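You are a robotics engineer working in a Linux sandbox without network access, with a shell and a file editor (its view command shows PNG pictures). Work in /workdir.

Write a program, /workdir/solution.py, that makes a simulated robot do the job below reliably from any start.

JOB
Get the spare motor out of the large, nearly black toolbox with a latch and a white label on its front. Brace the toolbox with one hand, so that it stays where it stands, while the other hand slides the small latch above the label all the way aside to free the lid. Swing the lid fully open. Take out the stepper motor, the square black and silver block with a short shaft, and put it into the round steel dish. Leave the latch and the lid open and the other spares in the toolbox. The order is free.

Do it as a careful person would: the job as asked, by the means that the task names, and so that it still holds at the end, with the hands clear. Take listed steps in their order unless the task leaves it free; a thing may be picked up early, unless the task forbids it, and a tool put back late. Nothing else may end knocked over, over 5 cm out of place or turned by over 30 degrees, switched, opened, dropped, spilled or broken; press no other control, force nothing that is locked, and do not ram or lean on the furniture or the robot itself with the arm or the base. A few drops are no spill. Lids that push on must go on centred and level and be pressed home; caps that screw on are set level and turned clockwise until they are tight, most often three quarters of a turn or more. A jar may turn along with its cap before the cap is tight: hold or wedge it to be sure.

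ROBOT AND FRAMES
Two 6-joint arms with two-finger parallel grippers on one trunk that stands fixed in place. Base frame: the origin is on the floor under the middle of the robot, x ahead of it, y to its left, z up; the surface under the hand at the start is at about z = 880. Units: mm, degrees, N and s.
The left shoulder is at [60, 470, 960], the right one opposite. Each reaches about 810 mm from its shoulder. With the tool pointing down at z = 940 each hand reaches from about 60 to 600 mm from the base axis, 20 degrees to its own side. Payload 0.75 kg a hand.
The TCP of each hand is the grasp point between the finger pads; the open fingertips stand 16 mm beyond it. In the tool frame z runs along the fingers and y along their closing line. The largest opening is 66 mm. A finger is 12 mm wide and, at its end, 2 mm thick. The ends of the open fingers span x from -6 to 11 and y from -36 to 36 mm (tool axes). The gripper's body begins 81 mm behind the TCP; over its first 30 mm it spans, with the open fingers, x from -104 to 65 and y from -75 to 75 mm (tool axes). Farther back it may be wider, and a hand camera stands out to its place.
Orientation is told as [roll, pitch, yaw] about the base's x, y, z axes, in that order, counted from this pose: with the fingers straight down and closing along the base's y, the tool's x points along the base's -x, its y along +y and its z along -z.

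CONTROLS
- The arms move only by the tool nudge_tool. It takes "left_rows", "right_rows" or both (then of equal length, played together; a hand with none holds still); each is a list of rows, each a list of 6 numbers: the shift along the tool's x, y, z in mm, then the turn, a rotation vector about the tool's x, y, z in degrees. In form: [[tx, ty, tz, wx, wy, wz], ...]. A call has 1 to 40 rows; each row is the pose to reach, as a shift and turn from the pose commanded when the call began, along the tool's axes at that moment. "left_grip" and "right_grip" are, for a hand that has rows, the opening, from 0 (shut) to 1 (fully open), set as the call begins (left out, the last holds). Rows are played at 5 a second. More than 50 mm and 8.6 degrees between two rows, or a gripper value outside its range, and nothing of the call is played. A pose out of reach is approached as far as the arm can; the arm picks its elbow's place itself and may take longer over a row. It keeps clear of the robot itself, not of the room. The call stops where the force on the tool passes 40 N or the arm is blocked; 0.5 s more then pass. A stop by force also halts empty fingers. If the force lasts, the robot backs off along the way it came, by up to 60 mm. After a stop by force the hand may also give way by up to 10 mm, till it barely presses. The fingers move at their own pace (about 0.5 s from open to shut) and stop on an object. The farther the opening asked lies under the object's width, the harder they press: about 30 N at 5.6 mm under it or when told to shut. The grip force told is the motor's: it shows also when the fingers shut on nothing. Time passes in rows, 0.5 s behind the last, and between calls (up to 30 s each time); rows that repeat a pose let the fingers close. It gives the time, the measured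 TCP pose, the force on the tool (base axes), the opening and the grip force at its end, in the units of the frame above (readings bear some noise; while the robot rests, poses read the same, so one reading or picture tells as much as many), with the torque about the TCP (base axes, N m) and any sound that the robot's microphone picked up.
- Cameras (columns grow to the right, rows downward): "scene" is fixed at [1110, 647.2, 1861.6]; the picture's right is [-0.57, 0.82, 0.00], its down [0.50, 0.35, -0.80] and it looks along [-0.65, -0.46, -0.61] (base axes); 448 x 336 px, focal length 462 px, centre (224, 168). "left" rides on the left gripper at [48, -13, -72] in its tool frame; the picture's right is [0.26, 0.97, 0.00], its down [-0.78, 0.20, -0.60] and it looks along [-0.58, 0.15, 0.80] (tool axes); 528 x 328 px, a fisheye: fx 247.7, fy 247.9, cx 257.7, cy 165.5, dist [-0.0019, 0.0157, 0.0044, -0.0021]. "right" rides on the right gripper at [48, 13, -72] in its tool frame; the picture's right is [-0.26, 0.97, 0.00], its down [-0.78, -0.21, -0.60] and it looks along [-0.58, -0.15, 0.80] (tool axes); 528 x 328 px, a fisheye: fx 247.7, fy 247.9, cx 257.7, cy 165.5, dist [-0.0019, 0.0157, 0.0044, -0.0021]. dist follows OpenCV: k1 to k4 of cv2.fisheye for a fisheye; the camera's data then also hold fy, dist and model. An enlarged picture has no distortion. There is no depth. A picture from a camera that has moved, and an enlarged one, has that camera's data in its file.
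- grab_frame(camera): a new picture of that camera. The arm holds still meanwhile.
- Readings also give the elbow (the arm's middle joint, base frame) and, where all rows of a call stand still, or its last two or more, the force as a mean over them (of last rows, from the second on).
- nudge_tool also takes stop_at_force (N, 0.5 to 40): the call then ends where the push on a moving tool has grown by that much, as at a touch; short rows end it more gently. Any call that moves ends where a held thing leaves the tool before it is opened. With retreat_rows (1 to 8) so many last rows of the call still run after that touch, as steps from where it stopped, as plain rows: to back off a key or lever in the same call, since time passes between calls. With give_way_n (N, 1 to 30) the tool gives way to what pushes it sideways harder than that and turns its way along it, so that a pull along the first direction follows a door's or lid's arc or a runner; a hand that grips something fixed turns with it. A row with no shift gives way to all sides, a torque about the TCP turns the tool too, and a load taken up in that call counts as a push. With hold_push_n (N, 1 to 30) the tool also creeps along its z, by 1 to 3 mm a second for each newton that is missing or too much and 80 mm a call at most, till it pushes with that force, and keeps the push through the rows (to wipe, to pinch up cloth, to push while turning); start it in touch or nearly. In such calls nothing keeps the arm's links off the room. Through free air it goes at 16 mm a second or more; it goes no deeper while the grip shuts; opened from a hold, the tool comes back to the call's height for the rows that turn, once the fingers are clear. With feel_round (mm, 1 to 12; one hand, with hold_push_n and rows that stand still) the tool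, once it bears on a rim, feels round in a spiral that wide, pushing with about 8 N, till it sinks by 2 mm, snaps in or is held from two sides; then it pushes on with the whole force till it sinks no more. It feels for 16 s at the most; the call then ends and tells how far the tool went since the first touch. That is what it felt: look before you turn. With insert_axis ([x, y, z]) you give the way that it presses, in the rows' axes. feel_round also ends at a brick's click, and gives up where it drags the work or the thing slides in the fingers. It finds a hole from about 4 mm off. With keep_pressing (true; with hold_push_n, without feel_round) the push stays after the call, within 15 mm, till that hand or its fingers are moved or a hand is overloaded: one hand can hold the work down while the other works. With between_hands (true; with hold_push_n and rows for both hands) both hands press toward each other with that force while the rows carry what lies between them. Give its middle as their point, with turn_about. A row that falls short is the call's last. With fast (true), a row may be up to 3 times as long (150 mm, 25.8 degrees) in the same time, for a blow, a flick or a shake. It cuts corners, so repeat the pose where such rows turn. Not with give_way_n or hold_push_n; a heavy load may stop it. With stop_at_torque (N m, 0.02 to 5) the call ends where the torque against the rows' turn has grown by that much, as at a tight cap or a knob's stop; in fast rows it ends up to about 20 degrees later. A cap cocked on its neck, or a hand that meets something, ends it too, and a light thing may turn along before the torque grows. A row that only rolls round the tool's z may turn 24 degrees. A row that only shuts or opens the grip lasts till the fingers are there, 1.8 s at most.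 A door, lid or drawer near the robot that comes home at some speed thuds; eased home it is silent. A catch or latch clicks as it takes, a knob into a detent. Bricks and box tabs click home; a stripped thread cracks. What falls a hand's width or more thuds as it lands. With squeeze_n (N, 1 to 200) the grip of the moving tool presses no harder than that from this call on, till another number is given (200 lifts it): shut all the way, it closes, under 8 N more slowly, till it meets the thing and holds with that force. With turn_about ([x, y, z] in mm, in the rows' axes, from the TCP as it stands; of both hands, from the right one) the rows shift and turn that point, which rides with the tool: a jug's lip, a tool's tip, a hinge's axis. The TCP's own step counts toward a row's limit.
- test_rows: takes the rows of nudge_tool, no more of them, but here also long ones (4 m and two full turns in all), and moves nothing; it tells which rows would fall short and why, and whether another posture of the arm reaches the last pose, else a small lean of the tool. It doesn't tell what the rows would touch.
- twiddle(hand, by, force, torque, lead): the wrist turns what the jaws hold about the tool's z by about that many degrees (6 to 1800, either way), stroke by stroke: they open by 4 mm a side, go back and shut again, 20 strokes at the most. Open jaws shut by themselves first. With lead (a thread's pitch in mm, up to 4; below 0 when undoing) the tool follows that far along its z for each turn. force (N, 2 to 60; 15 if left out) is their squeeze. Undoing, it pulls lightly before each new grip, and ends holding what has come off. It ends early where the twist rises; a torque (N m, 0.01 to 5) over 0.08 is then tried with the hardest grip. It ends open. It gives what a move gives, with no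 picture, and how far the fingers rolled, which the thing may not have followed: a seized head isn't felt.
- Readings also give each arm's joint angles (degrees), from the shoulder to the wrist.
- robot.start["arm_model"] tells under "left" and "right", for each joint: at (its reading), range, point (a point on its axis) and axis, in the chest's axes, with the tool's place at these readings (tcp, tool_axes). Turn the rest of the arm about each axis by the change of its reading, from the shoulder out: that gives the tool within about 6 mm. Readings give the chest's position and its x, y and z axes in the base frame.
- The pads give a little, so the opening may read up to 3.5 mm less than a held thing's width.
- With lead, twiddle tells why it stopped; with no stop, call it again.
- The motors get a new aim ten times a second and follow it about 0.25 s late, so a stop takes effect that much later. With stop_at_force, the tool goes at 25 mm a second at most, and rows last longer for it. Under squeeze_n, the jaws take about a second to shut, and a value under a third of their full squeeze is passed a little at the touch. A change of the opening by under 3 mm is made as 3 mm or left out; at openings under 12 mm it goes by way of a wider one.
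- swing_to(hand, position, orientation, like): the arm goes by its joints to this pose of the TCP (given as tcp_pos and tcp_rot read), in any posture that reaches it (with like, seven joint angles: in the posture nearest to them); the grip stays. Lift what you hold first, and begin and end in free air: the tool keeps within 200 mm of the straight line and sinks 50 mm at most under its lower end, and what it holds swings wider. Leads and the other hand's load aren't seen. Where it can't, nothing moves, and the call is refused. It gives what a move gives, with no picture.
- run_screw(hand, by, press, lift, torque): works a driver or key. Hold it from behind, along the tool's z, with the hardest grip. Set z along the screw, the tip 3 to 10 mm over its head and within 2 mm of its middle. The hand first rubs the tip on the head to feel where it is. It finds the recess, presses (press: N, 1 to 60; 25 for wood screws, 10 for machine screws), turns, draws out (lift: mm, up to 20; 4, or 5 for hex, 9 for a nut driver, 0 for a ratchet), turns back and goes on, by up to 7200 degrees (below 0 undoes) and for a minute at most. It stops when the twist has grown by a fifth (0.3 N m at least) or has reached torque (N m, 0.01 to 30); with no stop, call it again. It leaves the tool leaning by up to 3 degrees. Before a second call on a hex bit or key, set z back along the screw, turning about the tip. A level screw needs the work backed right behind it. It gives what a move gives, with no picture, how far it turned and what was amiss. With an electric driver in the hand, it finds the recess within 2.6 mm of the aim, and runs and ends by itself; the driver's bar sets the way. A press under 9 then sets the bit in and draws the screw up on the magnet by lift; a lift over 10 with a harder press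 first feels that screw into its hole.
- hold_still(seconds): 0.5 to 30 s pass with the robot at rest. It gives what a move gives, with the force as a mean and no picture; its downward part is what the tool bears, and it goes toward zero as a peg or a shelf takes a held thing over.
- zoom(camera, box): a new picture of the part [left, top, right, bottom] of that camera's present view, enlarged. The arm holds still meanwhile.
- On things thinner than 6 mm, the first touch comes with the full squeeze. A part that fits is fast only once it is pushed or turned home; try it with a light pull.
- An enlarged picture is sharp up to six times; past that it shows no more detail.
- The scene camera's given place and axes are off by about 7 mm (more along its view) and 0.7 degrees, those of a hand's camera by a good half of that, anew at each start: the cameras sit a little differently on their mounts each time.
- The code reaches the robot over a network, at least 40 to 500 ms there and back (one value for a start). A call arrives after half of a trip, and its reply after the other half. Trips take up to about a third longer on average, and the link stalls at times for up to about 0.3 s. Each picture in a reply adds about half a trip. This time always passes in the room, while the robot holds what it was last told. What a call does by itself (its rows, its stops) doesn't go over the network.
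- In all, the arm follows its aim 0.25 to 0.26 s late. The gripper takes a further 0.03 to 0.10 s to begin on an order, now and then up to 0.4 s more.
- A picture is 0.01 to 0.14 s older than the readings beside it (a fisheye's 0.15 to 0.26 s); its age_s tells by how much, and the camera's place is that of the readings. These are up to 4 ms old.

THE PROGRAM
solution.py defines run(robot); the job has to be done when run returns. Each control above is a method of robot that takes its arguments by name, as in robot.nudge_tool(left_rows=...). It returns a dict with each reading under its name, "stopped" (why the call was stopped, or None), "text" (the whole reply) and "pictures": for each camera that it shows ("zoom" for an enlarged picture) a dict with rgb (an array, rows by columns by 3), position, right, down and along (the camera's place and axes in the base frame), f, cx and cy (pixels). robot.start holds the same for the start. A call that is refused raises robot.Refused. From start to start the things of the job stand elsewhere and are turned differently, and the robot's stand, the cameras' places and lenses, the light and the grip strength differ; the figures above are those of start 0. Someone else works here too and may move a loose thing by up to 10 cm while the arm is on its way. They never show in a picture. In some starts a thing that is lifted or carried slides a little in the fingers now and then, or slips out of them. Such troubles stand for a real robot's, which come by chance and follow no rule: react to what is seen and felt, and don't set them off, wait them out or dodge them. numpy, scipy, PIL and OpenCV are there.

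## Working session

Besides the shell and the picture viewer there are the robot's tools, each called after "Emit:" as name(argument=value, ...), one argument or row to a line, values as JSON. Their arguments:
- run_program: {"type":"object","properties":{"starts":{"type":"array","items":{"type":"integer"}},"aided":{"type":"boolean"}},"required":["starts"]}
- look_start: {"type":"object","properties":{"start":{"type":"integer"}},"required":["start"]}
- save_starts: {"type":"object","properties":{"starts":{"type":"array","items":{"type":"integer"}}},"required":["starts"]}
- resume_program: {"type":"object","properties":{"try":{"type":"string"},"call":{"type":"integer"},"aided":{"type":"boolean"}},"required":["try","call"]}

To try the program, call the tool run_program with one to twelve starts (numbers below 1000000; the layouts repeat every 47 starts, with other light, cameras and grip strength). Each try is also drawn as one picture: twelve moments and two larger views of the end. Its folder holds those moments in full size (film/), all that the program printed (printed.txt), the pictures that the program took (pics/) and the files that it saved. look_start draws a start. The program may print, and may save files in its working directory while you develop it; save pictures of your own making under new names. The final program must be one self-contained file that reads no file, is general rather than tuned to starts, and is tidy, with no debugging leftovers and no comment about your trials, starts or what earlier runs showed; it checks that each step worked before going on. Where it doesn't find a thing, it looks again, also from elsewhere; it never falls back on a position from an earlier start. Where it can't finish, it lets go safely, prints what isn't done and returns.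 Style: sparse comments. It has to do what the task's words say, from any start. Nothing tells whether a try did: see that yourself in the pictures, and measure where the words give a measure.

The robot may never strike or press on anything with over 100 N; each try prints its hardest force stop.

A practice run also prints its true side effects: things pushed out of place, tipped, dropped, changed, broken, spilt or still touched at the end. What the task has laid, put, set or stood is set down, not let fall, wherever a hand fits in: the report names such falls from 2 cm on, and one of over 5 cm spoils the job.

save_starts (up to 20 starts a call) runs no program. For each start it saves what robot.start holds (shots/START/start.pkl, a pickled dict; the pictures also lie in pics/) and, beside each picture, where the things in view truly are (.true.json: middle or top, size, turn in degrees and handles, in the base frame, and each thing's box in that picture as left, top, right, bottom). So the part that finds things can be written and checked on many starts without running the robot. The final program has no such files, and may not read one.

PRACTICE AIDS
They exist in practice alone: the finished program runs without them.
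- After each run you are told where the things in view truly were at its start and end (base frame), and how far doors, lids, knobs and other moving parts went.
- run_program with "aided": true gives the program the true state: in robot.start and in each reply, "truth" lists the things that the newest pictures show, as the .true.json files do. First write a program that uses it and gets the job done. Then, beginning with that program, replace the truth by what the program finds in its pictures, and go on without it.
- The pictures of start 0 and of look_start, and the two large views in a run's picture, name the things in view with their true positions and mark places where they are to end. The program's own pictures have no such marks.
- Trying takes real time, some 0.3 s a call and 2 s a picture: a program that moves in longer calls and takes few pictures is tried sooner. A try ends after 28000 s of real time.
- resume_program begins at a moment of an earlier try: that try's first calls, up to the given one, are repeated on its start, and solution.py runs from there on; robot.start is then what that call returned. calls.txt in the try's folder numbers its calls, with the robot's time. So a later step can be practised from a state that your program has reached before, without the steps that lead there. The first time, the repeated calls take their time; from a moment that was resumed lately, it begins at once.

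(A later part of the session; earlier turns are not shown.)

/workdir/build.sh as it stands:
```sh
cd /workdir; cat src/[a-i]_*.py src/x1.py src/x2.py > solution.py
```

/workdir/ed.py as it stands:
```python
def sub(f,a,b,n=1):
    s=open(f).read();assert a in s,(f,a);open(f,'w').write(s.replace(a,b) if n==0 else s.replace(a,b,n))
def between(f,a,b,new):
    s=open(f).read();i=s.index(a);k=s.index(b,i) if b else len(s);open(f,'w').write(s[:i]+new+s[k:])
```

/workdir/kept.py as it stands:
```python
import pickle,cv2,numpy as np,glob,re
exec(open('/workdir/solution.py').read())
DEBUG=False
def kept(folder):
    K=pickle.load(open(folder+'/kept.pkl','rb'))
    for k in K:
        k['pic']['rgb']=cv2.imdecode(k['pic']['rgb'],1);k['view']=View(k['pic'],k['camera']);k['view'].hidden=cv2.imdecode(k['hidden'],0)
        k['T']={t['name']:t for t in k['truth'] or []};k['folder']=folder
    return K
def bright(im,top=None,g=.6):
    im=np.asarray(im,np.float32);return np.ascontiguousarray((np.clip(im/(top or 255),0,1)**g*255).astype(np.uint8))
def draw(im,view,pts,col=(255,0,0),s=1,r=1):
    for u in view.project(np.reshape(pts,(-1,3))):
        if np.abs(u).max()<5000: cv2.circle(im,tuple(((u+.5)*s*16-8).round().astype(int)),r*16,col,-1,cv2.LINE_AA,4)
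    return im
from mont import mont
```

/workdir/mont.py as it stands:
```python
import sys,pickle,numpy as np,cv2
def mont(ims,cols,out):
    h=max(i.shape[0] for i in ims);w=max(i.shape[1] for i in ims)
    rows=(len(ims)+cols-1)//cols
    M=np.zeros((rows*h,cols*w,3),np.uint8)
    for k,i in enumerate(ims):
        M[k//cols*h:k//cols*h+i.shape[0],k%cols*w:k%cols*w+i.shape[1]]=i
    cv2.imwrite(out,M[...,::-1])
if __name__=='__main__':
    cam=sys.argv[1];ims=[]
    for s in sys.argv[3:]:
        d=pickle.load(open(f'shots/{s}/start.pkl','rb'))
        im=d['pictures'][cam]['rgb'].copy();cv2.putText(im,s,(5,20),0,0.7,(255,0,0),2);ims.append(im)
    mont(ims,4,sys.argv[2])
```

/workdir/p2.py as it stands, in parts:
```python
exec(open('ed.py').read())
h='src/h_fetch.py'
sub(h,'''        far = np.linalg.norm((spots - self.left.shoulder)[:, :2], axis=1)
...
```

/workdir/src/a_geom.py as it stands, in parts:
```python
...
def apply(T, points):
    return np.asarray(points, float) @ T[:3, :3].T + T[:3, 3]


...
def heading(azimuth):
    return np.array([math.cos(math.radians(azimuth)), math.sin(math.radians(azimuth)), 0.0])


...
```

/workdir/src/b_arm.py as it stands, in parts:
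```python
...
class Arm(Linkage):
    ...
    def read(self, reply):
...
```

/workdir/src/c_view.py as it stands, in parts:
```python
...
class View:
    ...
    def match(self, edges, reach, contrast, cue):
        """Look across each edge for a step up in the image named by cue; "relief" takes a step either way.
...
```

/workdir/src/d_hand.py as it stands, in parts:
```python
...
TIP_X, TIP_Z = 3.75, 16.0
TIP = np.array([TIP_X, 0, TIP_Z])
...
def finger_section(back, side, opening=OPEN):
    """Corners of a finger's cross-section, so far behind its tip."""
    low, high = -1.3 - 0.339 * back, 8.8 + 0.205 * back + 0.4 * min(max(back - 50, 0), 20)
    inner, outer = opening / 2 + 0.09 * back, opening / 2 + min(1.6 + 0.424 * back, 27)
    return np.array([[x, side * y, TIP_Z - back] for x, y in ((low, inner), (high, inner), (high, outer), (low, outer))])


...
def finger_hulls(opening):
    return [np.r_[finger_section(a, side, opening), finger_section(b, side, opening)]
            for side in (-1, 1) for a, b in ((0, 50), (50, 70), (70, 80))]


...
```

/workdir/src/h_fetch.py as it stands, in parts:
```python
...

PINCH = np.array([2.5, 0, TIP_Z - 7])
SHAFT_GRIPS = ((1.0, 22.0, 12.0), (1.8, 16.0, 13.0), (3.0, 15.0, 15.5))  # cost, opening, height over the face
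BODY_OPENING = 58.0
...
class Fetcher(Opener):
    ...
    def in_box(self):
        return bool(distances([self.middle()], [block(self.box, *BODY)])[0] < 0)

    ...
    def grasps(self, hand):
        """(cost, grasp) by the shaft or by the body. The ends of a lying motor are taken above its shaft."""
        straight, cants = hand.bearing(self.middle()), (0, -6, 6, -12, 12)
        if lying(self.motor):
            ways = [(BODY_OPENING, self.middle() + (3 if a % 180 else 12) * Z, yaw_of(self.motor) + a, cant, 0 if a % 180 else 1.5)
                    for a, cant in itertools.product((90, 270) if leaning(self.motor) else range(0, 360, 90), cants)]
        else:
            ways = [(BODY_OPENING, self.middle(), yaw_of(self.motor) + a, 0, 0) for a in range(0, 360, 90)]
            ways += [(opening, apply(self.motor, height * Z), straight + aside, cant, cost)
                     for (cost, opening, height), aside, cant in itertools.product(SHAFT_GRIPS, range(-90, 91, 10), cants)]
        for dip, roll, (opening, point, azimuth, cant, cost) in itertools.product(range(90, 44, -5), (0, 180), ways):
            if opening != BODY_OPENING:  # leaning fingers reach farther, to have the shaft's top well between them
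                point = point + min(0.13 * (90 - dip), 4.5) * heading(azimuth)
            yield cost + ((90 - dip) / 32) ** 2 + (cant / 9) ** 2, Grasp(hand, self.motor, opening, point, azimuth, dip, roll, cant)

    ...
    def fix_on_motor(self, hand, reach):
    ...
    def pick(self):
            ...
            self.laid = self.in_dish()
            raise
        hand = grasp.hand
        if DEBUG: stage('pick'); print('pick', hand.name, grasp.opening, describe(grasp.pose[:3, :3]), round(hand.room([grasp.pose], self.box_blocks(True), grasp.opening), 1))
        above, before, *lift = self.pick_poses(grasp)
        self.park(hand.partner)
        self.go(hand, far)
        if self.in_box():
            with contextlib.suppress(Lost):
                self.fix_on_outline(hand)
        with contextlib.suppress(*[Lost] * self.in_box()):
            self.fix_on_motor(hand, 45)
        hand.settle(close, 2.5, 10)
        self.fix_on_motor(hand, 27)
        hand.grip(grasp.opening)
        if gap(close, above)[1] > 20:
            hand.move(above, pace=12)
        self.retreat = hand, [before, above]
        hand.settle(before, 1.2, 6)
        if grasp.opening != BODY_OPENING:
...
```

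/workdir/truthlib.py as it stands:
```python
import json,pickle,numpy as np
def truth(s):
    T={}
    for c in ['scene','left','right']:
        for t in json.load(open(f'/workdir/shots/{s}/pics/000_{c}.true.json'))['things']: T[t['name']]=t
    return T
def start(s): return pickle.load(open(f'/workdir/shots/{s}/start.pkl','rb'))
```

```bash
cd /workdir && grep -v "   latch \|anchor\|   bear" runs/044_start378/out.txt | cut -c1-170 | head -120
```

```text
== survey
calib right [ 1.7 -0.7  4.4] [1. 1.]
calib left [-3.2  0.   4.5] [0.92 1.  ]
  sight right [0.72] [43] ([463.0, -67.0, 888.0], 16)
  sight left [0.96] [94] ([433.0, -56.0, 878.0], 20)
  label 0.6 2 lid 0
  dish right 0.74 [329. 197. 880.]
  dish left 0.57 [282. 201. 868.]
SURVEY box [444. -51.] 18 dish [329. 197.] lid 0
plan to the latch with the toolbox braced 2.6
== latch
latch right (71, 37, 0) brace [-68.  36. -90.] [ 50 -32 105]
  outline 0.6
  brace [-52.  36. -90.] [ 50 -32 105]
  offset 0.25 T -0 -1 0 L0.0
== latched
  latch start [ -7.9 -74.9  85.6] -0.8 0.92
  offset 26.5 T 2 0 0 L26.0
== latched
plan to the lid's lip 0.7
== lid
lid right (82, 20, 90) -60
   lid end [-57.9 -44.8  89.8]
== survey
  sight right [0.75, 0.57, 0.56, 0.5, 0.59, 0.74] [95, 41, 8, -3, 18, 31] ([465.0, -62.0, 881.0], 15)
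  sight left [0.88, 0.65, 0.49, 0.58, 0.61, 0.65] [84, 36, 7, 18, 41, 70] ([431.0, -53.0, 876.0], 19)
  label 0.6 2 lid 96.0
  dish right 0.64 [329. 196. 881.]
  dish left 0.62 [281. 203. 873.]
  dish right 0.41 [ 793. -102.  885.]
  dish left 0.0 False
  dish right 0.82 [328. 204. 883.]
  dish left 0.6 [757. 166. 881.]
SURVEY box [446. -51.] 17 dish [313. 201.] lid 96.0
== seek
plan to get a view 1.9
  outline 0.5
plan to get a view 2.1
  outline 0.61
  motor 0.47 0 [-21.5 -38.4  44. ] -1
Setback: did not find the motor
== survey
  sight right [0.76, 0.56, 0.46, 0.49, 0.57, 0.7] [92, 35, -5, -7, 11, 25] ([464.0, -63.0, 882.0], 15)
  sight left [0.89, 0.62, 0.47, 0.5, 0.62, 0.66] [84, 32, 2, 12, 43, 73] ([432.0, -53.0, 876.0], 19)
  label 0.6 2 lid 96.0
  dish right 0.63 [329. 196. 881.]
  dish left 0.56 [783. 156. 867.]
  dish right 0.39 [ 792. -103.  885.]
  dish left 0.41 [285. 197. 870.]
  dish right 0.84 [329. 207. 881.]
  dish left 0.59 [284. 205. 868.]
SURVEY box [446. -51.] 17 dish [314. 203.] lid 96.0
== seek
plan to get a view 1.9
  outline 0.69
  motor 0.98 0 [-84.  -21.9  39.8] 6
  body 0.73 [-83.4 -21.5  39. ]
plan to take the motor 14.3
== pick
pick right 22.0 (20, 90, 0) 6.2
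  outline 0.54
  motor 0.94 0 [-86.6 -20.2  45.3] 5
  shift [ 3.5 -0.3 -6.3] 0.7
  motor 0.98 0 [-83.5 -20.6  38.8] 7
  shift [ 0.5 -0.8  0.2] -0.7
  motor 0.85 0 [-83.2 -21.1  39.2] 6
  shift [-0.  -0.4 -0.2] -0.5
  at grasp [-1.1  0.9 -1.1]
  width 4.2
== put
plan to set the motor down inf
plan to set the motor down 10.2
put (27, 82, 0) [ 300. -161.  939.]
  carry 12 [[378, -86, 1008], [348, -116, 1038], [348, -146, 1038], [318, -176, 1008], [302, -160, 975]]
  down [ 4.2  1.5 -0.1] 4.2
== seek
plan to get a view 1.5
  motor 0.98 0 [-167.   -63.6   37.2] 11
plan to take the motor 4.2
== pick
pick left 22.0 (-39, 50, 180) 25.7
  motor 0.97 2 [-167.5  -62.    28. ] 15
  shift [ 1.5 -1.5  8. ] -4.4
  motor 0.65 1 [-170.9  -90.8   40.7] -5
  shift [-3.7 27.  -4.7] 16.2
Setback: the motor does not stand as it did
== survey
  sight right [0.81, 0.7, 0.66, 0.54, 0.62, 0.8] [128, 115, 70, 20, 34, 82] ([474.0, -65.0, 884.0], 15)
  sight left [0.81, 0.77, 0.68, 0.7, 0.76, 0.82] [78, 53, 100, 45, 101, 111] ([432.0, -55.0, 877.0], 19)
  label 0.6 2 lid 96.0
  dish right 0.85 [336. 205. 873.]
  dish left 0.68 [281. 201. 872.]
SURVEY box [452. -55.] 17 dish [308. 203.] lid 96.0
== seek
plan to get a view 1.7
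  motor 0.83 0 [-184.4 -133.5   46.5] -39
plan to take the motor 9.7
== pick
pick right 22.0 (12, 45, 180) 40.4
  motor 0.98 1 [-181.1 -129.5   49.8] -38
  shift [  0.9  -8.  -13.8] -0.8
  motor 0.98 1 [-187.  -137.6   30. ] -38
  shift [4.1 1.4 6. ] -0.9
  motor 0.87 0 [-188.6 -136.7   31.4] -38
  shift [5.9 1.  4.6] -0.6
  at grasp [-0.4 -0.2  1. ]
  width 2.5
== put
plan to set the motor down 4.0
  carry 0 False
  dish 0.47 [-12.   3.  10.]
plan to set the motor down 3.5
put (46, 37, 180) [291. 200. 945.]
  down [-0.2  1.4  5.1] 2.5
== seek
plan to get a view 1.6
  dish 0.86 [-11.   3. -10.]
  motor 0.77 1 [-90.5 301.4  49.4] 4
Done: the toolbox is open and the motor is in the dish.
```

```bash
cd /workdir && cat > t60.py <<'E'
import glob,re
rows=[]
for d in sorted(glob.glob('runs/0[3-9]*_start*')):
    try: L=open(d+'/out.txt').read().splitlines()
    except: continue
    cur=None
    for i,l in enumerate(L):
        m=re.match(r'pick (\w+) ([\d.]+) \((-?\d+), (-?\d+), (-?\d+)\)',l)
        if m: cur=[d[5:],m[1],float(m[2]),int(m[3]),int(m[4]),int(m[5])];sh=[]
        elif cur and l.startswith('  shift'): sh.append(l[8:])
        elif cur and l.startswith('  at grasp'): cur.append(l[11:])
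        elif cur and l.startswith('  width'):
            nxt=' | '.join(x[:40] for x in L[i+1:i+9] if x.startswith(('REPLY','Setback','  down')))
            rows.append(cur+[l.split()[1],len(sh),sh[-1] if sh else '',nxt]);cur=None
for r in sorted(rows,key=lambda r:(abs(r[5])>90,r[4])):
    if r[2]<50 and r[4]<70: print(*r)
print([r[7] for r in rows if r[2]<50 and r[4]>=70])
E
python t60.py | cut -c1-200; cat sk.py; cat t52.py
```

```text
040_start146 right 16.0 93 45 6 [ 0.8 -0.1  3.1] 4.2 2 [-1.2 -1.4 -1.3] -0.2 REPLY right stopped in row 9 (right hand | Setback: stopped in row 9 (right hand): 
040_start146 right 15.0 95 45 0 [0.5 0.8 3.4] 4.2 2 [-1.1 -1.1 -0.6] -0.2   down [-2.2  3.3 12.9] 4.2
037_start128 right 22.0 66 50 0 [0.8 0.1 0.9] 4.2 2 [ 0.8 -0.8  0.3] -0.2   down [ 1.1  2.4 -1.1] 4.2
041_start193 right 15.0 86 50 -7 [-0.5 -0.7  0.6] 4.3 2 [-1.2 -2.9 -0.8] -0.3   down [0.3 1.4 8.3] 4.3
042_start240 right 15.0 86 50 -7 [0.5 0.3 0.6] 4.3 2 [-1.8 -1.6 -1.3] -0.2   down [-0.1  1.1 10. ] 4.3
043_start316 right 16.0 66 50 0 [-1.3 -0.1  1.1] 4.1 2 [-0.1 -1.6  2.7] 0.4   down [ 1.7  1.2 -0. ] 4.2
043_start327 left 22.0 -40 50 0 [1.8 1.4 1.1] 4.1 2 [ 4.4 -0.9  1.7] -0.4   down [ 4.4 -2.6 15.2] 4.3
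043_start291 right 22.0 76 55 0 [1.8 0.4 2.5] 4.1 2 [-1.2 -2.3 -2.2] -0.5   down [ 1.7  1.6 11.7] 4.3
044_start406 right 22.0 94 55 0 [ 0.  -0.7  0.8] 4.2 3 [-1.  -1.1 -0.7] -0.4   down [ 3.5  2.  12.1] 4.2
037_start127 right 16.0 133 60 0 [0.6 0.3 0.1] 4.1 2 [ 0.8 -0.2 -0.1] -0.2   down [1.8 2.8 8.2] 4.1
037_start133 left 22.0 7 60 0 [0.2 0.7 0.7] 4.3 2 [-1.8 -0.9 -0. ] 0.1   down [ 2.1 -2.4 10.5] 4.3
042_start268 right 16.0 134 60 0 [ 0.9 -0.6  1. ] 4.2 2 [ 1.8 -2.3  1.8] -0.1 Setback: the dish is not where it was
043_start321 left 22.0 7 60 0 [-0.5  0.2  1.4] 4.2 2 [-1.6 -0.5 -1.3] -0.3   down [ 3.4 -2.9  7.2] 4.2
037_start118 right 22.0 34 65 0 [0.2 0.4 0.4] 4.1 2 [-2.5  2.6  0.8] 0.0   down [ 1.8 -0.  -0.5] 4.2
037_start124 right 22.0 94 65 0 [-0.  -0.2  1.6] 4.0 2 [-0.1 -3.7 -1. ] -0.5   down [ 3.4  2.  10.4] 4.3
038_start131 right 22.0 117 65 0 [-0.8  1.8  2. ] 4.0 1 [-6.2 11.7 -4.8] -1.5   down [1.4 1.6 2. ] 4.0
043_start311 right 22.0 133 65 0 [0.1 0.5 1.1] 0.0 2 [-0.7 -1.6  0.1] -0.1 Setback: the motor is not in the fingers
043_start311 right 22.0 134 65 0 [-0.6  0.3  1.5] 4.3 1 [-1.3  1.6 -0.6] 0.1   down [1.6 0.8 9.5] 4.3
043_start312 right 22.0 94 65 0 [ 1.5 -0.5  0.1] 0.0 2 [-0.3 -6.  -1.5] -2.2 Setback: the motor is not in the fingers
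043_start312 right 22.0 95 65 0 [-0.2 -0.2  1.3] 4.2 1 [-5.3 -3.3 -0.3] -1.1   down [1.3 0.4 9.9] 4.2
044_start400 right 16.0 56 65 0 [ 0.3 -1.   0.2] 4.3 3 [-2.   1.3  0.2] 0.1   down [2.2 1.3 2.2] 4.3
044_start405 right 22.0 134 65 0 [0.2 0.1 0.1] 4.1 3 [-0.4  0.7 -1. ] -0.1   down [0.  1.5 7.4] 4.1
040_start140 right 22.0 50 69 16 [1.  1.5 6.4] 4.1 2 [-0.3 -1.1 -0.1] -0.2   down [1.  2.4 9.5] 4.2
038_start119 left 22.0 -52 45 180 [ 1.2 -0.4  2.6] 4.2 2 [-8.9 -1.1 -6.4] -0.8   down [ 3.2 -2.6 18.7] 4.4
040_start139 left 22.0 -40 45 180 [ 0.5  1.2 -0.1] 4.0 2 [ 3.9 -0.1  2.5] 0.6 REPLY left stopped in row 16 (left hand) | Setback: stopped in row 16 (left hand): 
041_start186 left 22.0 -37 45 174 [ 0.5 -0.2 -0.2] 4.4 2 [ 3.3 -1.   2.6] 0.2   down [ 3.2 -2.3  5.1] 4.4
041_start190 right 22.0 -24 45 180 [ 0.5 -1.1  1. ] 4.1 2 [3.5 1.5 3.2] -0.9 Setback: the dish is not where it was
044_start378 right 22.0 12 45 180 [-0.4 -0.2  1. ] 2.5 3 [5.9 1.  4.6] -0.6   down [-0.2  1.4  5.1] 2.5
044_start421 left 22.0 -29 45 180 [1.6 1.4 4.3] 0.0 2 [ 3.3 -0.5 -2.1] 0.4 Setback: the motor is not in the fingers
044_start421 right 22.0 113 45 180 [ 0.1  0.2 -0.1] 0.7 3 [-3.4  0.4 -0.3] 0.1 Setback: the motor is not in the fingers
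044_start421 right 22.0 81 45 180 [-0.7 -1.5 -0.3] 0.7 3 [-2.4  0.6 -2.2] -0.2 Setback: the motor is not in the fingers
044_start421 right 22.0 90 45 180 [1.7 0.1 1.4] 3.8 3 [-2.   1.3 -1.9] -0.2 REPLY right stopped in row 4 (right hand | Setback: stopped in row 4 (right hand): 
044_start421 right 22.0 89 45 -174 [-0.4 -0.2 -0.2] 1.8 3 [-2.5  1.2 -2.1] -0.2 REPLY right stopped in row 2 (right hand | Setback: stopped in row 2 (right hand): 
044_start421 right 22.0 -20 45 180 [ 0.  -0.7  0.8] 2.4 3 [ 2.  -1.5  1.1] -0.5   down [ 1.6  2.  -0.9] 2.4
040_start143 left 22.0 -51 50 180 [ 0.6 -0.1  1. ] 0.0 2 [-2.1  1.  -1.8] 0.1 Setback: the motor is not in the fingers
040_start143 left 22.0 -38 50 180 [ 0.2 -0.2  1.7] 4.0 2 [-2.8  0.9 -1.4] -0.2   down [ 2.7 -3.1  8.4] 4.2
041_start213 left 22.0 -51 50 180 [ 0.2 -1.7  5.9] 4.2 2 [-8.7 -3.2 -3.5] -0.7   down [ 2.9 -3.1  3.8] 4.2
043_start316 right 16.0 65 50 -173 [-0.2  0.4  0.9] 4.1 2 [-0.   1.7 -0.4] 0.2 REPLY right stopped in row 6 (right hand | Setback: stopped in row 6 (right hand): 
041_start190 left 22.0 -50 55 180 [ 0.2 -2.   0.7] 0.0 2 [-2.2  0.  -1.8] -0.1 Setback: the motor is not in the fingers
042_start237 left 22.0 -50 55 180 [-0.1  0.1  1.1] 4.2 2 [-2.1  0.3 -3.7] -0.3   down [ 2.6 -1.9  4.2] 4.2
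043_start291 right 16.0 86 59 170 [1.1 0.2 2.4] 4.3 2 [-0.1 -1.3 -1.5] -0.6 REPLY right stopped in row 4 (right hand | Setback: stopped in row 4 (right hand): 
044_start401 left 22.0 -53 60 180 [-0.3  0.7  1.7] 4.0 3 [-3.1  0.5 -3.1] 0.4   down [ 1.8 -0.6  1.3] 4.0
041_start190 left 22.0 -66 64 -167 [0.2 0.3 1. ] 4.1 2 [-1.8  0.4 -0.4] -0.1   down [ 3.8 -2.4  4.3] 4.2
['4.2', '4.4', '4.5', '4.2', '4.2', '4.0', '4.2', '4.0', '4.0', '4.8', '4.3', '4.4', '4.2', '4.5', '4.4', '4.4', '4.8', '4.4', '4.2', '4.2', '4.3', '4.4', '4.1', '4.3', '4.0', '4.1', '4.7', '21.3', '4
import sys
exec(open('kept.py').read())
# usage: sk.py run:idx,idx ...   (no idx: list)
ims=[]
for a in sys.argv[1:]:
    f,_,ii=a.partition(':');K=kept('runs/'+f)
    if not ii:
        print(f,' '.join('%d:%s/%s'%(i,k['stage'][:4],k['hand'][0]) for i,k in enumerate(K[:90])));continue
    for i in map(int,ii.split(',')):
        k=K[i];v=k['view'];im=bright(v.rgb,g=.7);im[v.hidden>0]=im[v.hidden>0]*.75
        s=min(420/im.shape[1],300/im.shape[0]);im=cv2.resize(im,None,fx=s,fy=s,interpolation=cv2.INTER_AREA)
        cv2.putText(im,'%s %d %s'%(f[9:],i,k['hand'][0]),(3,14),0,.5,(255,255,0),1);ims.append(im)
if ims: mont(ims,3,'v/a.png')
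from kept import *
import sys
for f in sys.argv[1:]:
    K=kept('runs/'+f);print(f);box=None;n=0
    for i,k in enumerate(K):
        c=k['T'].get('spares case')
        if c: box=flat_pose(*c['centre'][:2],c['yaw'])
        m=k['T'].get('stepper motor')
        if k['stage'] in('seek','pick') and m and n<9:
            n+=1;print(' ',i,k['stage'],k['hand'],apply(inv(box),m['centre']).round(1),m['yaw'],round(wrap(m['yaw']-yaw_of(box),90)),'box',c and (c['centre'],c['yaw']),'q',k['qs'][0].round())
```

```bash
cd /workdir && cat > t61.py <<'E'
from kept import *
import sys
for f in sys.argv[1:]:
    K=kept('runs/'+f);print(f)
    for i,k in enumerate(K):
        m=k['T'].get('stepper motor')
        if k['stage'] in('seek','pick','put') and m:
            print(' ',i,k['stage'],k['hand'],m['centre'],m['yaw'],m.get('size'), 'tool',k['tool'][:3,3].round(1), 'read',k['reading'][:3,3].round(1))
E
python t61.py 044_start421; cat kept.py; ls runs/044_start421 runs/044_start421/pics | head -30
```

```text
044_start421
  30 seek right [333.0, -60.0, 912.0] 14.0 [35.0, 35.0, 58.0] tool [ 339.7  -60.6 1105.3] read [ 339.7  -60.6 1105.3]
  31 seek right [333.0, -60.0, 912.0] 14.0 [35.0, 35.0, 58.0] tool [ 339.3  -60.7 1101. ] read [ 333.5  -66.5 1096.1]
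  32 pick right [333.0, -60.0, 912.0] 14.0 [35.0, 35.0, 58.0] tool [ 324.3  -51.8 1060.9] read [ 318.5  -57.7 1055.9]
  33 pick right [333.0, -60.0, 912.0] 14.0 [35.0, 35.0, 58.0] tool [ 324.3  -51.8 1060.9] read [ 318.5  -57.7 1055.9]
  34 pick right [333.0, -60.0, 912.0] 14.0 [35.0, 35.0, 58.0] tool [ 344.9  -56.9 1006.8] read [ 339.1  -63.8 1007.2]
  35 pick right [333.0, -60.0, 912.0] 14.0 [35.0, 35.0, 58.0] tool [344.2 -55.4 967.1] read [338.1 -62.6 966.2]
  36 seek right [284.0, -158.0, 909.0] 55.0 [35.0, 35.0, 58.0] tool [ 239.2 -192.8 1105.4] read [ 230.7 -197.5 1105.7]
  37 pick left [284.0, -158.0, 909.0] 55.0 [35.0, 35.0, 58.0] tool [ 191.8  -98.8 1062.8] read [ 191.8  -98.8 1062.8]
  38 pick left [284.0, -158.0, 909.0] 55.0 [35.0, 35.0, 58.0] tool [ 224.5 -119.5  995.1] read [ 215.7 -125.5  998.2]
  39 pick left [313.0, -222.0, 909.0] 58.0 [35.0, 35.0, 58.0] tool [ 276.1 -149.5  952.2] read [ 263.9 -155.2  957.5]
  54 seek right [313.0, -222.0, 909.0] 58.0 [35.0, 35.0, 58.0] tool [ 242.2 -201.4 1106.4] read [ 242.2 -201.4 1106.4]
  55 pick right [313.0, -222.0, 909.0] 58.0 [35.0, 35.0, 58.0] tool [ 364.7 -353.2 1064.4] read [ 364.7 -353.2 1064.4]
  56 pick right [313.0, -222.0, 909.0] 58.0 [35.0, 35.0, 58.0] tool [ 347.3 -313.8  994.9] read [ 338.2 -302.4  994.7]
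  57 pick right [313.0, -222.0, 909.0] 58.0 [35.0, 35.0, 58.0] tool [ 325.3 -257.8  952. ] read [ 317.9 -244.   949.9]
  64 seek right [315.0, -230.0, 909.0] 55.0 [35.0, 35.0, 58.0] tool [ 248.8 -233.3 1094.9] read [ 248.8 -233.3 1094.9]
  65 pick right [315.0, -230.0, 909.0] 55.0 [35.0, 35.0, 58.0] tool [ 297.9 -367.9 1064.1] read [ 297.9 -367.9 1064.1]
  66 pick right [315.0, -230.0, 909.0] 55.0 [35.0, 35.0, 58.0] tool [ 305.5 -327.3  995.5] read [ 296.8 -311.4  988.9]
  67 pick right [315.0, -230.0, 909.0] 55.0 [35.0, 35.0, 58.0] tool [ 314.3 -267.   952.5] read [ 308.4 -250.1  947.2]
  74 seek right [314.0, -241.0, 909.0] 41.0 [35.0, 35.0, 58.0] tool [ 253.  -240.4 1096.7] read [ 253.  -240.4 1096.7]
  75 pick right [314.0, -241.0, 909.0] 41.0 [35.0, 35.0, 58.0] tool [ 316.4 -381.1 1064.1] read [ 316.4 -381.1 1064.1]
  76 pick right [314.0, -241.0, 909.0] 41.0 [35.0, 35.0, 58.0] tool [ 316.2 -338.9  996.2] read [ 308.  -323.7  991.8]
  77 pick right [314.0, -241.0, 909.0] 41.0 [35.0, 35.0, 58.0] tool [ 315.5 -277.2  951.9] read [ 309.5 -260.7  947.6]
  84 seek right [313.0, -239.0, 909.0] 54.0 [35.0, 35.0, 58.0] tool [ 273.6 -210.5 1083.6] read [ 273.6 -210.5 1083.6]
  85 pick right [313.0, -239.0, 909.0] 54.0 [35.0, 35.0, 58.0] tool [ 316.  -375.8 1063.6] read [ 316.  -375.8 1063.6]
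  86 pick right [313.0, -239.0, 909.0] 54.0 [35.0, 35.0, 58.0] tool [ 315.1 -333.8  994.6] read [ 306.  -322.1  990.6]
  87 pick right [313.0, -239.0, 909.0] 54.0 [35.0, 35.0, 58.0] tool [ 315.2 -273.   952.4] read [ 307.9 -260.   948.2]
  94 seek right [314.0, -245.0, 909.0] 56.0 [35.0, 35.0, 58.0] tool [ 250.5 -251.5 1096.3] read [ 250.5 -251.5 1096.3]
  95 pick right [314.0, -245.0, 909.0] 56.0 [35.0, 35.0, 58.0] tool [ 197.7 -214.6 1060.2] read [ 197.7 -214.6 1060.2]
  96 pick right [314.0, -245.0, 909.0] 56.0 [35.0, 35.0, 58.0] tool [ 237.7 -230.2  997.3] read [ 251.2 -225.8 1003.5]
  97 pick right [314.0, -245.0, 909.0] 56.0 [35.0, 35.0, 58.0] tool [ 293.9 -250.8  952.2] read [ 305.6 -245.2  956.8]
import pickle,cv2,numpy as np,glob,re
exec(open('/workdir/solution.py').read())
DEBUG=False
def kept(folder):
    K=pickle.load(open(folder+'/kept.pkl','rb'))
    for k in K:
        k['pic']['rgb']=cv2.imdecode(k['pic']['rgb'],1);k['view']=View(k['pic'],k['camera']);k['view'].hidden=cv2.imdecode(k['hidden'],0)
        k['T']={t['name']:t for t in k['truth'] or []};k['folder']=folder
    return K
def bright(im,top=None,g=.6):
    im=np.asarray(im,np.float32);return np.ascontiguousarray((np.clip(im/(top or 255),0,1)**g*255).astype(np.uint8))
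def draw(im,view,pts,col=(255,0,0),s=1,r=1):
    for u in view.project(np.reshape(pts,(-1,3))):
        if np.abs(u).max()<5000: cv2.circle(im,tuple(((u+.5)*s*16-8).round().astype(int)),r*16,col,-1,cv2.LINE_AA,4)
    return im
from mont import mont
runs/044_start421:
calls.txt
film
film.png
kept.pkl
log.pkl
out.txt
pics
printed.txt
solution.py

runs/044_start421/pics:
000_left.json
000_left.png
000_right.json
000_right.png
000_scene.json
000_scene.png
001_zoom.json
001_zoom.png
002_zoom.json
002_zoom.png
006_zoom.json
006_zoom.png
007_zoom.json
007_zoom.png
008_zoom.json
008_zoom.png
009_zoom.json
009_zoom.png
```

```bash
cd /workdir && cat > t62.py <<'E'
from kept import *
import sys
ims=[]
for a in sys.argv[1:]:
    f,_,ii=a.partition(':');K=kept('runs/'+f)
    for i in map(int,ii.split(',')):
        k=K[i];v=k['view'];im=bright(v.rgb,g=.7)
        for h in finger_hulls(k['width'])[::3]:
            pass
        for side in(-1,1):
            for b in range(0,40,2): draw(im,v,apply(k['tool'],finger_section(b,side,k['width'])),(255,0,0),r=2)
        s=min(600/im.shape[1],450/im.shape[0]);im=cv2.resize(im,None,fx=s,fy=s,interpolation=cv2.INTER_AREA)
        cv2.putText(im,'%s %d %s'%(f[9:],i,k['hand'][0]),(3,14),0,.5,(255,255,0),1);ims.append(im)
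mont(ims,3,'v/a.png')
E
python t62.py 044_start421:35,57,67,77,87,97
```

```text
(no output)
```

View /workdir/v/a.png

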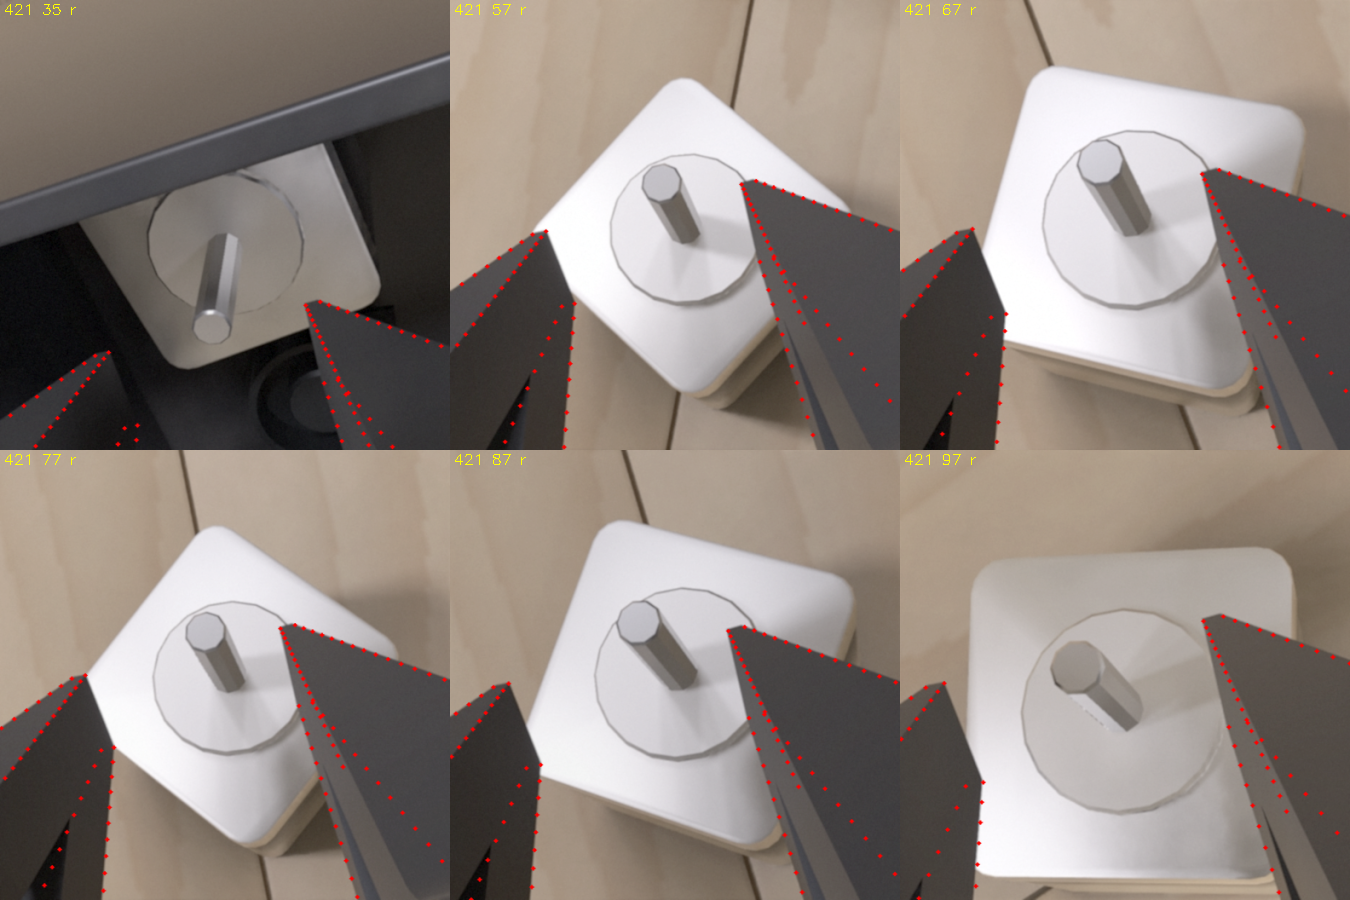

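```bash
cd /workdir && cat > e1.py <<'E'
exec(open('ed.py').read())
f='src/h_fetch.py'
sub(f,"PINCH = np.array([2.5, 0, TIP_Z - 7])","PINCH = TIP - 6.5 * Z")
sub(f,"""            if opening != BODY_OPENING:  # leaning fingers reach farther, to have the shaft's top well between them
                point = point + min(0.13 * (90 - dip), 4.5) * heading(azimuth)
""","")
sub(f,"""            with contextlib.suppress(Lost):
                self.fix_on_motor(hand, 14)""","""            with contextlib.suppress(*[Lost] * self.in_box()):
                self.fix_on_motor(hand, 14)""")
E
python e1.py; sh build.sh; grep -h -B1 -A3 "^  motor" runs/044_start*/out.txt | grep -A8 "xxxx" ; for d in runs/044_start*; do echo $d; grep -A9 "^pick " $d/out.txt | grep "^pick\|motor\|shift\|width" | head -8; done; cat offc.py
```

```text
runs/044_start377
pick right 22.0 (2, 90, 180) 6.9
  motor 0.98 1 [-84.9 -19.8  36.3] 6
  shift [1.4 0.1 2.7] -0.4
  motor 0.98 1 [-83.8 -20.5  38.9] 5
  shift [0.3 0.7 0.1] 0.5
  motor 0.96 1 [-82.  -21.7  39.2] 5
  shift [-1.6  1.8 -0.2] 0.5
pick left 58.0 (138, 90, 0) 11.0
runs/044_start378
pick right 22.0 (20, 90, 0) 6.2
  motor 0.94 0 [-86.6 -20.2  45.3] 5
  shift [ 3.5 -0.3 -6.3] 0.7
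  motor 0.98 0 [-83.5 -20.6  38.8] 7
  shift [ 0.5 -0.8  0.2] -0.7
  motor 0.85 0 [-83.2 -21.1  39.2] 6
  shift [-0.  -0.4 -0.2] -0.5
pick left 22.0 (-39, 50, 180) 25.7
runs/044_start400
pick right 16.0 (56, 65, 0) 6.6
  motor 0.94 1 [-83.4 -22.6  40.3] 6
  shift [-1.2  2.6 -1.3] -1.2
  motor 0.94 1 [-85.3 -22.2  38.7] 5
  shift [-2.8  1.5  0.3] -0.1
  motor 0.94 1 [-84.9 -23.   38.8] 5
  shift [-2.   1.3  0.2] 0.1
pick left 58.0 (-145, 90, 0) 11.0
runs/044_start401
pick right 22.0 (10, 90, 180) 7.0
  motor 0.98 0 [-84.7 -20.9  38.7] 7
  shift [1.5 0.3 0.3] -0.7
  motor 0.98 1 [-82.7 -21.   38.6] 6
  shift [-0.5 -0.   0.4] 0.3
  motor 0.95 1 [-82.6 -21.2  38.7] 6
  shift [-0.6  0.2  0.3] 0.2
pick left 22.0 (-53, 60, 180) 35.7
runs/044_start405
pick right 22.0 (134, 65, 0) 7.7
  motor 0.94 0 [-83.7 -21.9  40.6] 6
  shift [-0.1 -0.4 -1.6] -0.3
  motor 0.94 0 [-83.8 -20.   39.2] 6
  shift [-1.7 -1.4 -0.2] -0.4
  motor 0.94 0 [-82.6 -22.3  40. ] 6
  shift [-0.4  0.7 -1. ] -0.1
pick left 58.0 (-81, 90, 0) 11.0
runs/044_start406
pick right 22.0 (94, 55, 0) 7.9
  motor 0.94 1 [-82.9 -22.5  42.1] 6
  shift [ 3.8 -1.7 -3.1] -0.2
  motor 0.94 1 [-86.  -16.5  40.5] 7
  shift [-2.4 -4.6 -1.5] -1.0
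  motor 0.94 1 [-82.4 -17.7  39.7] 6
  shift [-1.  -1.1 -0.7] -0.4
runs/044_start413
pick left 22.0 (-55, 80, 0) 5.9
  motor 0.88 0 [-82.9 -21.2  41.1] 6
  shift [-0.5 -0.3 -2.1] 0.2
  motor 0.98 0 [-82.9 -22.1  40. ] 6
  shift [ 0.3  0.2 -1. ] 0.1
  motor 0.61 0 [-83.6 -21.6  39.1] 6
  shift [ 0.3 -0.7 -0.1] -0.0
runs/044_start414
pick right 15.0 (34, 70, 0) 1.5
  motor 0.81 0 [-83.3 -19.8  33.6] 5
  shift [ 3.5 -3.4  5.4] 0.8
  motor 0.86 1 [-84.5 -23.9  36.7] 6
  shift [2.4 0.6 2.3] 0.1
  motor 0.0 0 [-70.4 -20.8  38.5] 13
  width 4.1
runs/044_start419
runs/044_start421
pick right 22.0 (-45, 82, -50) 9.0
  motor 0.98 0 [-83.  -22.3  44.5] 5
  shift [-0.1  0.4 -5.5] 0.5
  motor 0.98 0 [-83.2 -21.7  37.6] 6
  shift [ 0.2 -0.1  1.4] -0.0
  motor 0.74 0 [-84.1 -21.9  38.8] 6
  shift [1.  0.2 0.2] -0.4
  width 4.5
exec(open('offl.py').read().split("if __name__")[0])
class V:
    woody=None
    def at(s,w,p,u): return np.ones(p.shape[:-1])
for s in map(int,sys.argv[1:]) if sys.argv[1:] else ORDER:
    j=job(s,Fetcher);j.lid=96;j.motor=j.box@flat_pose(-84,-21,6,39);j.views=[V()]
    jar=truth(s).get('glass wash jar');j.table_edge=jar['centre'][0]-330 if jar else 210
    print(s,end=' ')
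    try:
      for leg in range(2):
        t0=time.time();g,L=j.plan_pick();t0=time.time()-t0;h=g.hand;print("[%.0fs roll %d]"%(t0,gap(L[1],j.pick_poses(g)[0])[1]),end="");P=j.pick_poses(g)
        for k in j.hands: k.q=PARKED.copy();k.reading=k.fk(k.q);k.opening=OPEN;k.cargo=k.cargo[:0]
        h.q=h.posture(P[-1]);h.reading=h.fk(h.q);h.opening=0.;h.cargo=apply(g.held,MOTOR_HULL);j.grasp=g
        try: T=j.plan_put(g,j.dish_spots());o='D';goal=g.raised(T,85*Z)
        except Failed: T=j.plan_put(g,j.bare_spots(g)[:120]);o='T%d,%d'%tuple(T[:2,3]);goal=g.raised(T,75*Z)
        out=[];h.drive=lambda path,load=None:out.extend(path);go=j.go;fb=[]
        j.go=lambda *a,**k:(fb.append(1),go(*a,**k))
        t=time.time();j.carry(goal);t=time.time()-t;j.go=go
        M=np.array([apply(h.fk(q)@g.held,MOTOR_MIDDLE) for q in out]);r=[h.clearance(q,j.obstacles(h)) for q in out]
        print(h.name[0],int(g.opening),g.dip,o,'GO' if fb else '','n%d z%d e%d r%d %.0fs'%(len(out),M[:,2].max()-898,M[:,0].min()-j.table_edge,min(r[3:]),t),end='; ',flush=True)
        if o=='D': break
        m=T@g.held;j.motor=flat_pose(*m[:2,3],yaw_of(m),916);j.grasp=None;j.relays+=1;h.cargo=h.cargo[:0]
    except Failed as e: print(e,end='')
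    print()
```

```bash
cd /workdir && (timeout 560 python offc.py $(seq 0 2 46) > o1.txt 2>&1 & timeout 560 python offc.py $(seq 1 2 46) > o2.txt 2>&1; wait); cat o1.txt o2.txt | sort -n | cut -c1-150; cat offl.py
```

```text
0 [20s roll 45]r 22 70 T274,-106  n14 z145 e64 r40 0s; [7s roll 0]l 22 70 D  n18 z96 e64 r35 0s; 
1 [13s roll 0]r 22 90 T291,0  n14 z144 e75 r40 0s; [3s roll 0]l 58 90 D  n21 z96 e84 r36 0s; 
2 [14s roll 0]r 22 90 T278,-158  n10 z142 e64 r32 0s; [23s roll 0]l 22 55 D  n21 z96 e34 r20 0s; 
3 [6s roll 0]r 15 75 T344,13  n11 z145 e85 r39 0s; [2s roll 0]l 58 85 D  n14 z96 e85 r33 0s; 
4 [25s roll 45]l 22 85 D  n15 z145 e119 r35 0s; 
5 [3s roll 0]r 16 45 D  n15 z145 e156 r37 0s; 
6 [18s roll 45]r 16 60 D  n18 z143 e88 r38 0s; 
7 [19s roll 0]l 16 80 D  n16 z145 e103 r42 0s; 
8 [10s roll 0]l 16 75 D  n15 z145 e238 r42 0s; 
9 [9s roll 44]r 22 55 T343,117  n19 z144 e85 r34 0s; [1s roll 0]l 58 90 D  n12 z96 e88 r38 0s; 
10 [11s roll 43]r 22 60 T344,92  n11 z144 e84 r47 0s; [2s roll 0]l 58 90 D  n18 z96 e87 r32 0s; 
11 [18s roll 0]r 22 70 T345,60  n21 z145 e81 r33 0s; [2s roll 0]l 58 90 D  n14 z96 e87 r38 0s; 
12 [4s roll 0]l 22 90 D  n17 z145 e72 r40 0s; 
13 [22s roll 0]r 22 80 T295,21  n20 z115 e85 r25 0s; [4s roll 0]l 58 90 D  n20 z95 e85 r38 0s; 
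14 [16s roll 45]r 22 60 T295,92  n15 z145 e85 r41 0s; [1s roll 0]l 58 90 D  n11 z95 e88 r38 0s; 
15 [26s roll 0]l 22 75 D  n14 z145 e162 r37 0s; 
16 [20s roll 0]r 22 80 T295,41  n18 z145 e85 r42 0s; [2s roll 0]l 58 90 D  n12 z96 e84 r37 0s; 
17 [6s roll 0]r 16 50 D  n14 z145 e179 r36 0s; 
18 [5s roll 0]r 16 70 T335,40  n12 z145 e124 r35 0s; [2s roll 0]l 58 90 D  n21 z96 e126 r37 0s; 
19 [25s roll 0]r 22 70 D  n12 z145 e171 r37 0s; 
20 [9s roll 0]l 22 75 D  n15 z145 e117 r40 0s; 
21 [3s roll 0]l 16 50 D  n22 z145 e92 r34 0s; 
22 [13s roll 0]l 16 75 D  n13 z145 e119 r39 0s; 
23 [20s roll 45]r 22 65 T294,79  n25 z145 e84 r34 0s; [2s roll 0]l 58 90 D  n17 z96 e86 r38 0s; 
24 [20s roll 0]r 22 75 T341,57  n12 z145 e85 r43 0s; [2s roll 0]l 58 90 D  n18 z95 e82 r38 0s; 
25 [13s roll 0]r 22 90 T251,-120  n9 z145 e45 r38 0s; [10s roll 0]l 22 65 D  n15 z96 e14 r28 0s; 
26 [9s roll 0]r 16 75 T295,21  n12 z145 e84 r39 0s; [2s roll 0]l 58 90 D  n20 z95 e84 r38 0s; 
27 [7s roll 0]l 16 75 D  n16 z145 e160 r36 0s; 
28 [20s roll 0]r 22 75 T295,61  n20 z142 e84 r29 0s; [2s roll 0]l 58 90 D  n14 z96 e84 r38 0s; 
29 [23s roll 43]r 22 70 T275,80  n24 z144 e64 r33 0s; [2s roll 0]l 58 90 D  n11 z96 e68 r33 0s; 
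30 [26s roll 45]r 22 60 D  n25 z145 e100 r26 0s; 
31 [15s roll 44]r 22 85 T346,-17  n22 z143 e85 r32 0s; [6s roll 0]l 22 75 D  n11 z96 e83 r36 0s; 
32 [12s roll 0]r 22 90 T297,-17  n13 z145 e84 r34 0s; [3s roll 0]l 58 80 D  n12 z95 e84 r37 0s; 
33 [15s roll 42]r 22 50 D  n17 z142 e94 r37 0s; 
34 [4s roll 45]r 16 50 T353,117  n12 z145 e145 r36 0s; [1s roll 0]l 58 90 D  n14 z96 e144 r33 0s; 
35 [6s roll 0]l 22 90 D  n12 z145 e130 r42 0s; 
36 [23s roll 0]r 22 80 T275,41  n15 z144 e64 r40 0s; [4s roll 0]l 58 90 D  n12 z96 e67 r38 0s; 
37 [20s roll 85]l 22 85 D  n20 z114 e117 r29 0s; 
38 [3s roll 84]r 15 75 D  n15 z145 e88 r37 0s; 
39 [3s roll 45]l 22 60 D  n20 z145 e122 r40 0s; 
40 [11s roll 0]l 16 75 D  n14 z145 e109 r40 0s; 
41 [3s roll 0]l 22 70 D  n19 z144 e96 r38 0s; 
42 [7s roll 0]r 16 50 T292,137  n12 z145 e84 r38 0s; [1s roll 0]l 58 85 D  n16 z96 e86 r33 0s; 
43 [10s roll 0]r 22 90 D  n23 z145 e115 r36 0s; 
44 [7s roll 0]r 16 75 T345,21  n11 z145 e84 r37 0s; [2s roll 0]l 58 85 D  n12 z95 e88 r33 0s; 
45 [17s roll 0]r 22 90 T277,-176  n14 z145 e64 r39 0s; [48s roll 0]l 22 45 D  n29 z96 e34 r16 1s; 
46 [3s roll 0]r 15 70 D  n11 z144 e142 r52 0s; 
import sys,time
exec(open('/workdir/solution.py').read())
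from truthlib import *
class R: pass
DEBUG=False
def job(s,cls=None):
    r=R();r.start=start(s);j=(cls or Opener)(r);T=truth(s);c=T['spares case']
    j.box=flat_pose(*c['centre'][:2],c['yaw']);j.dish=flat_pose(*T['steel parts dish']['centre'][:2],0);return j
ORDER=sorted(range(47),key=lambda s:wrap(truth(s)['spares case']['yaw']+90))
if __name__=='__main__':
  for s in map(int,sys.argv[1:]) if sys.argv[1:] else ORDER:
    j=job(s);t=time.time();o='%2d '%s
    try:
        h,Rl,Rb,sp=j.plan_latch();b=h.partner;o+='%s%s e%.0f|%s%s e%.0f %.0fs'%(h.name[0],describe(Rl)[:2],h.effort(j.latch_poses(Rl)),tuple(int(round(v)) for v in Rb),sp[:2].astype(int),b.effort(j.brace_poses(Rb,sp)),time.time()-t)
    except Failed as e: o+=str(e)
    print(o.replace(', ',' '),end=' ;; ',flush=True)
```

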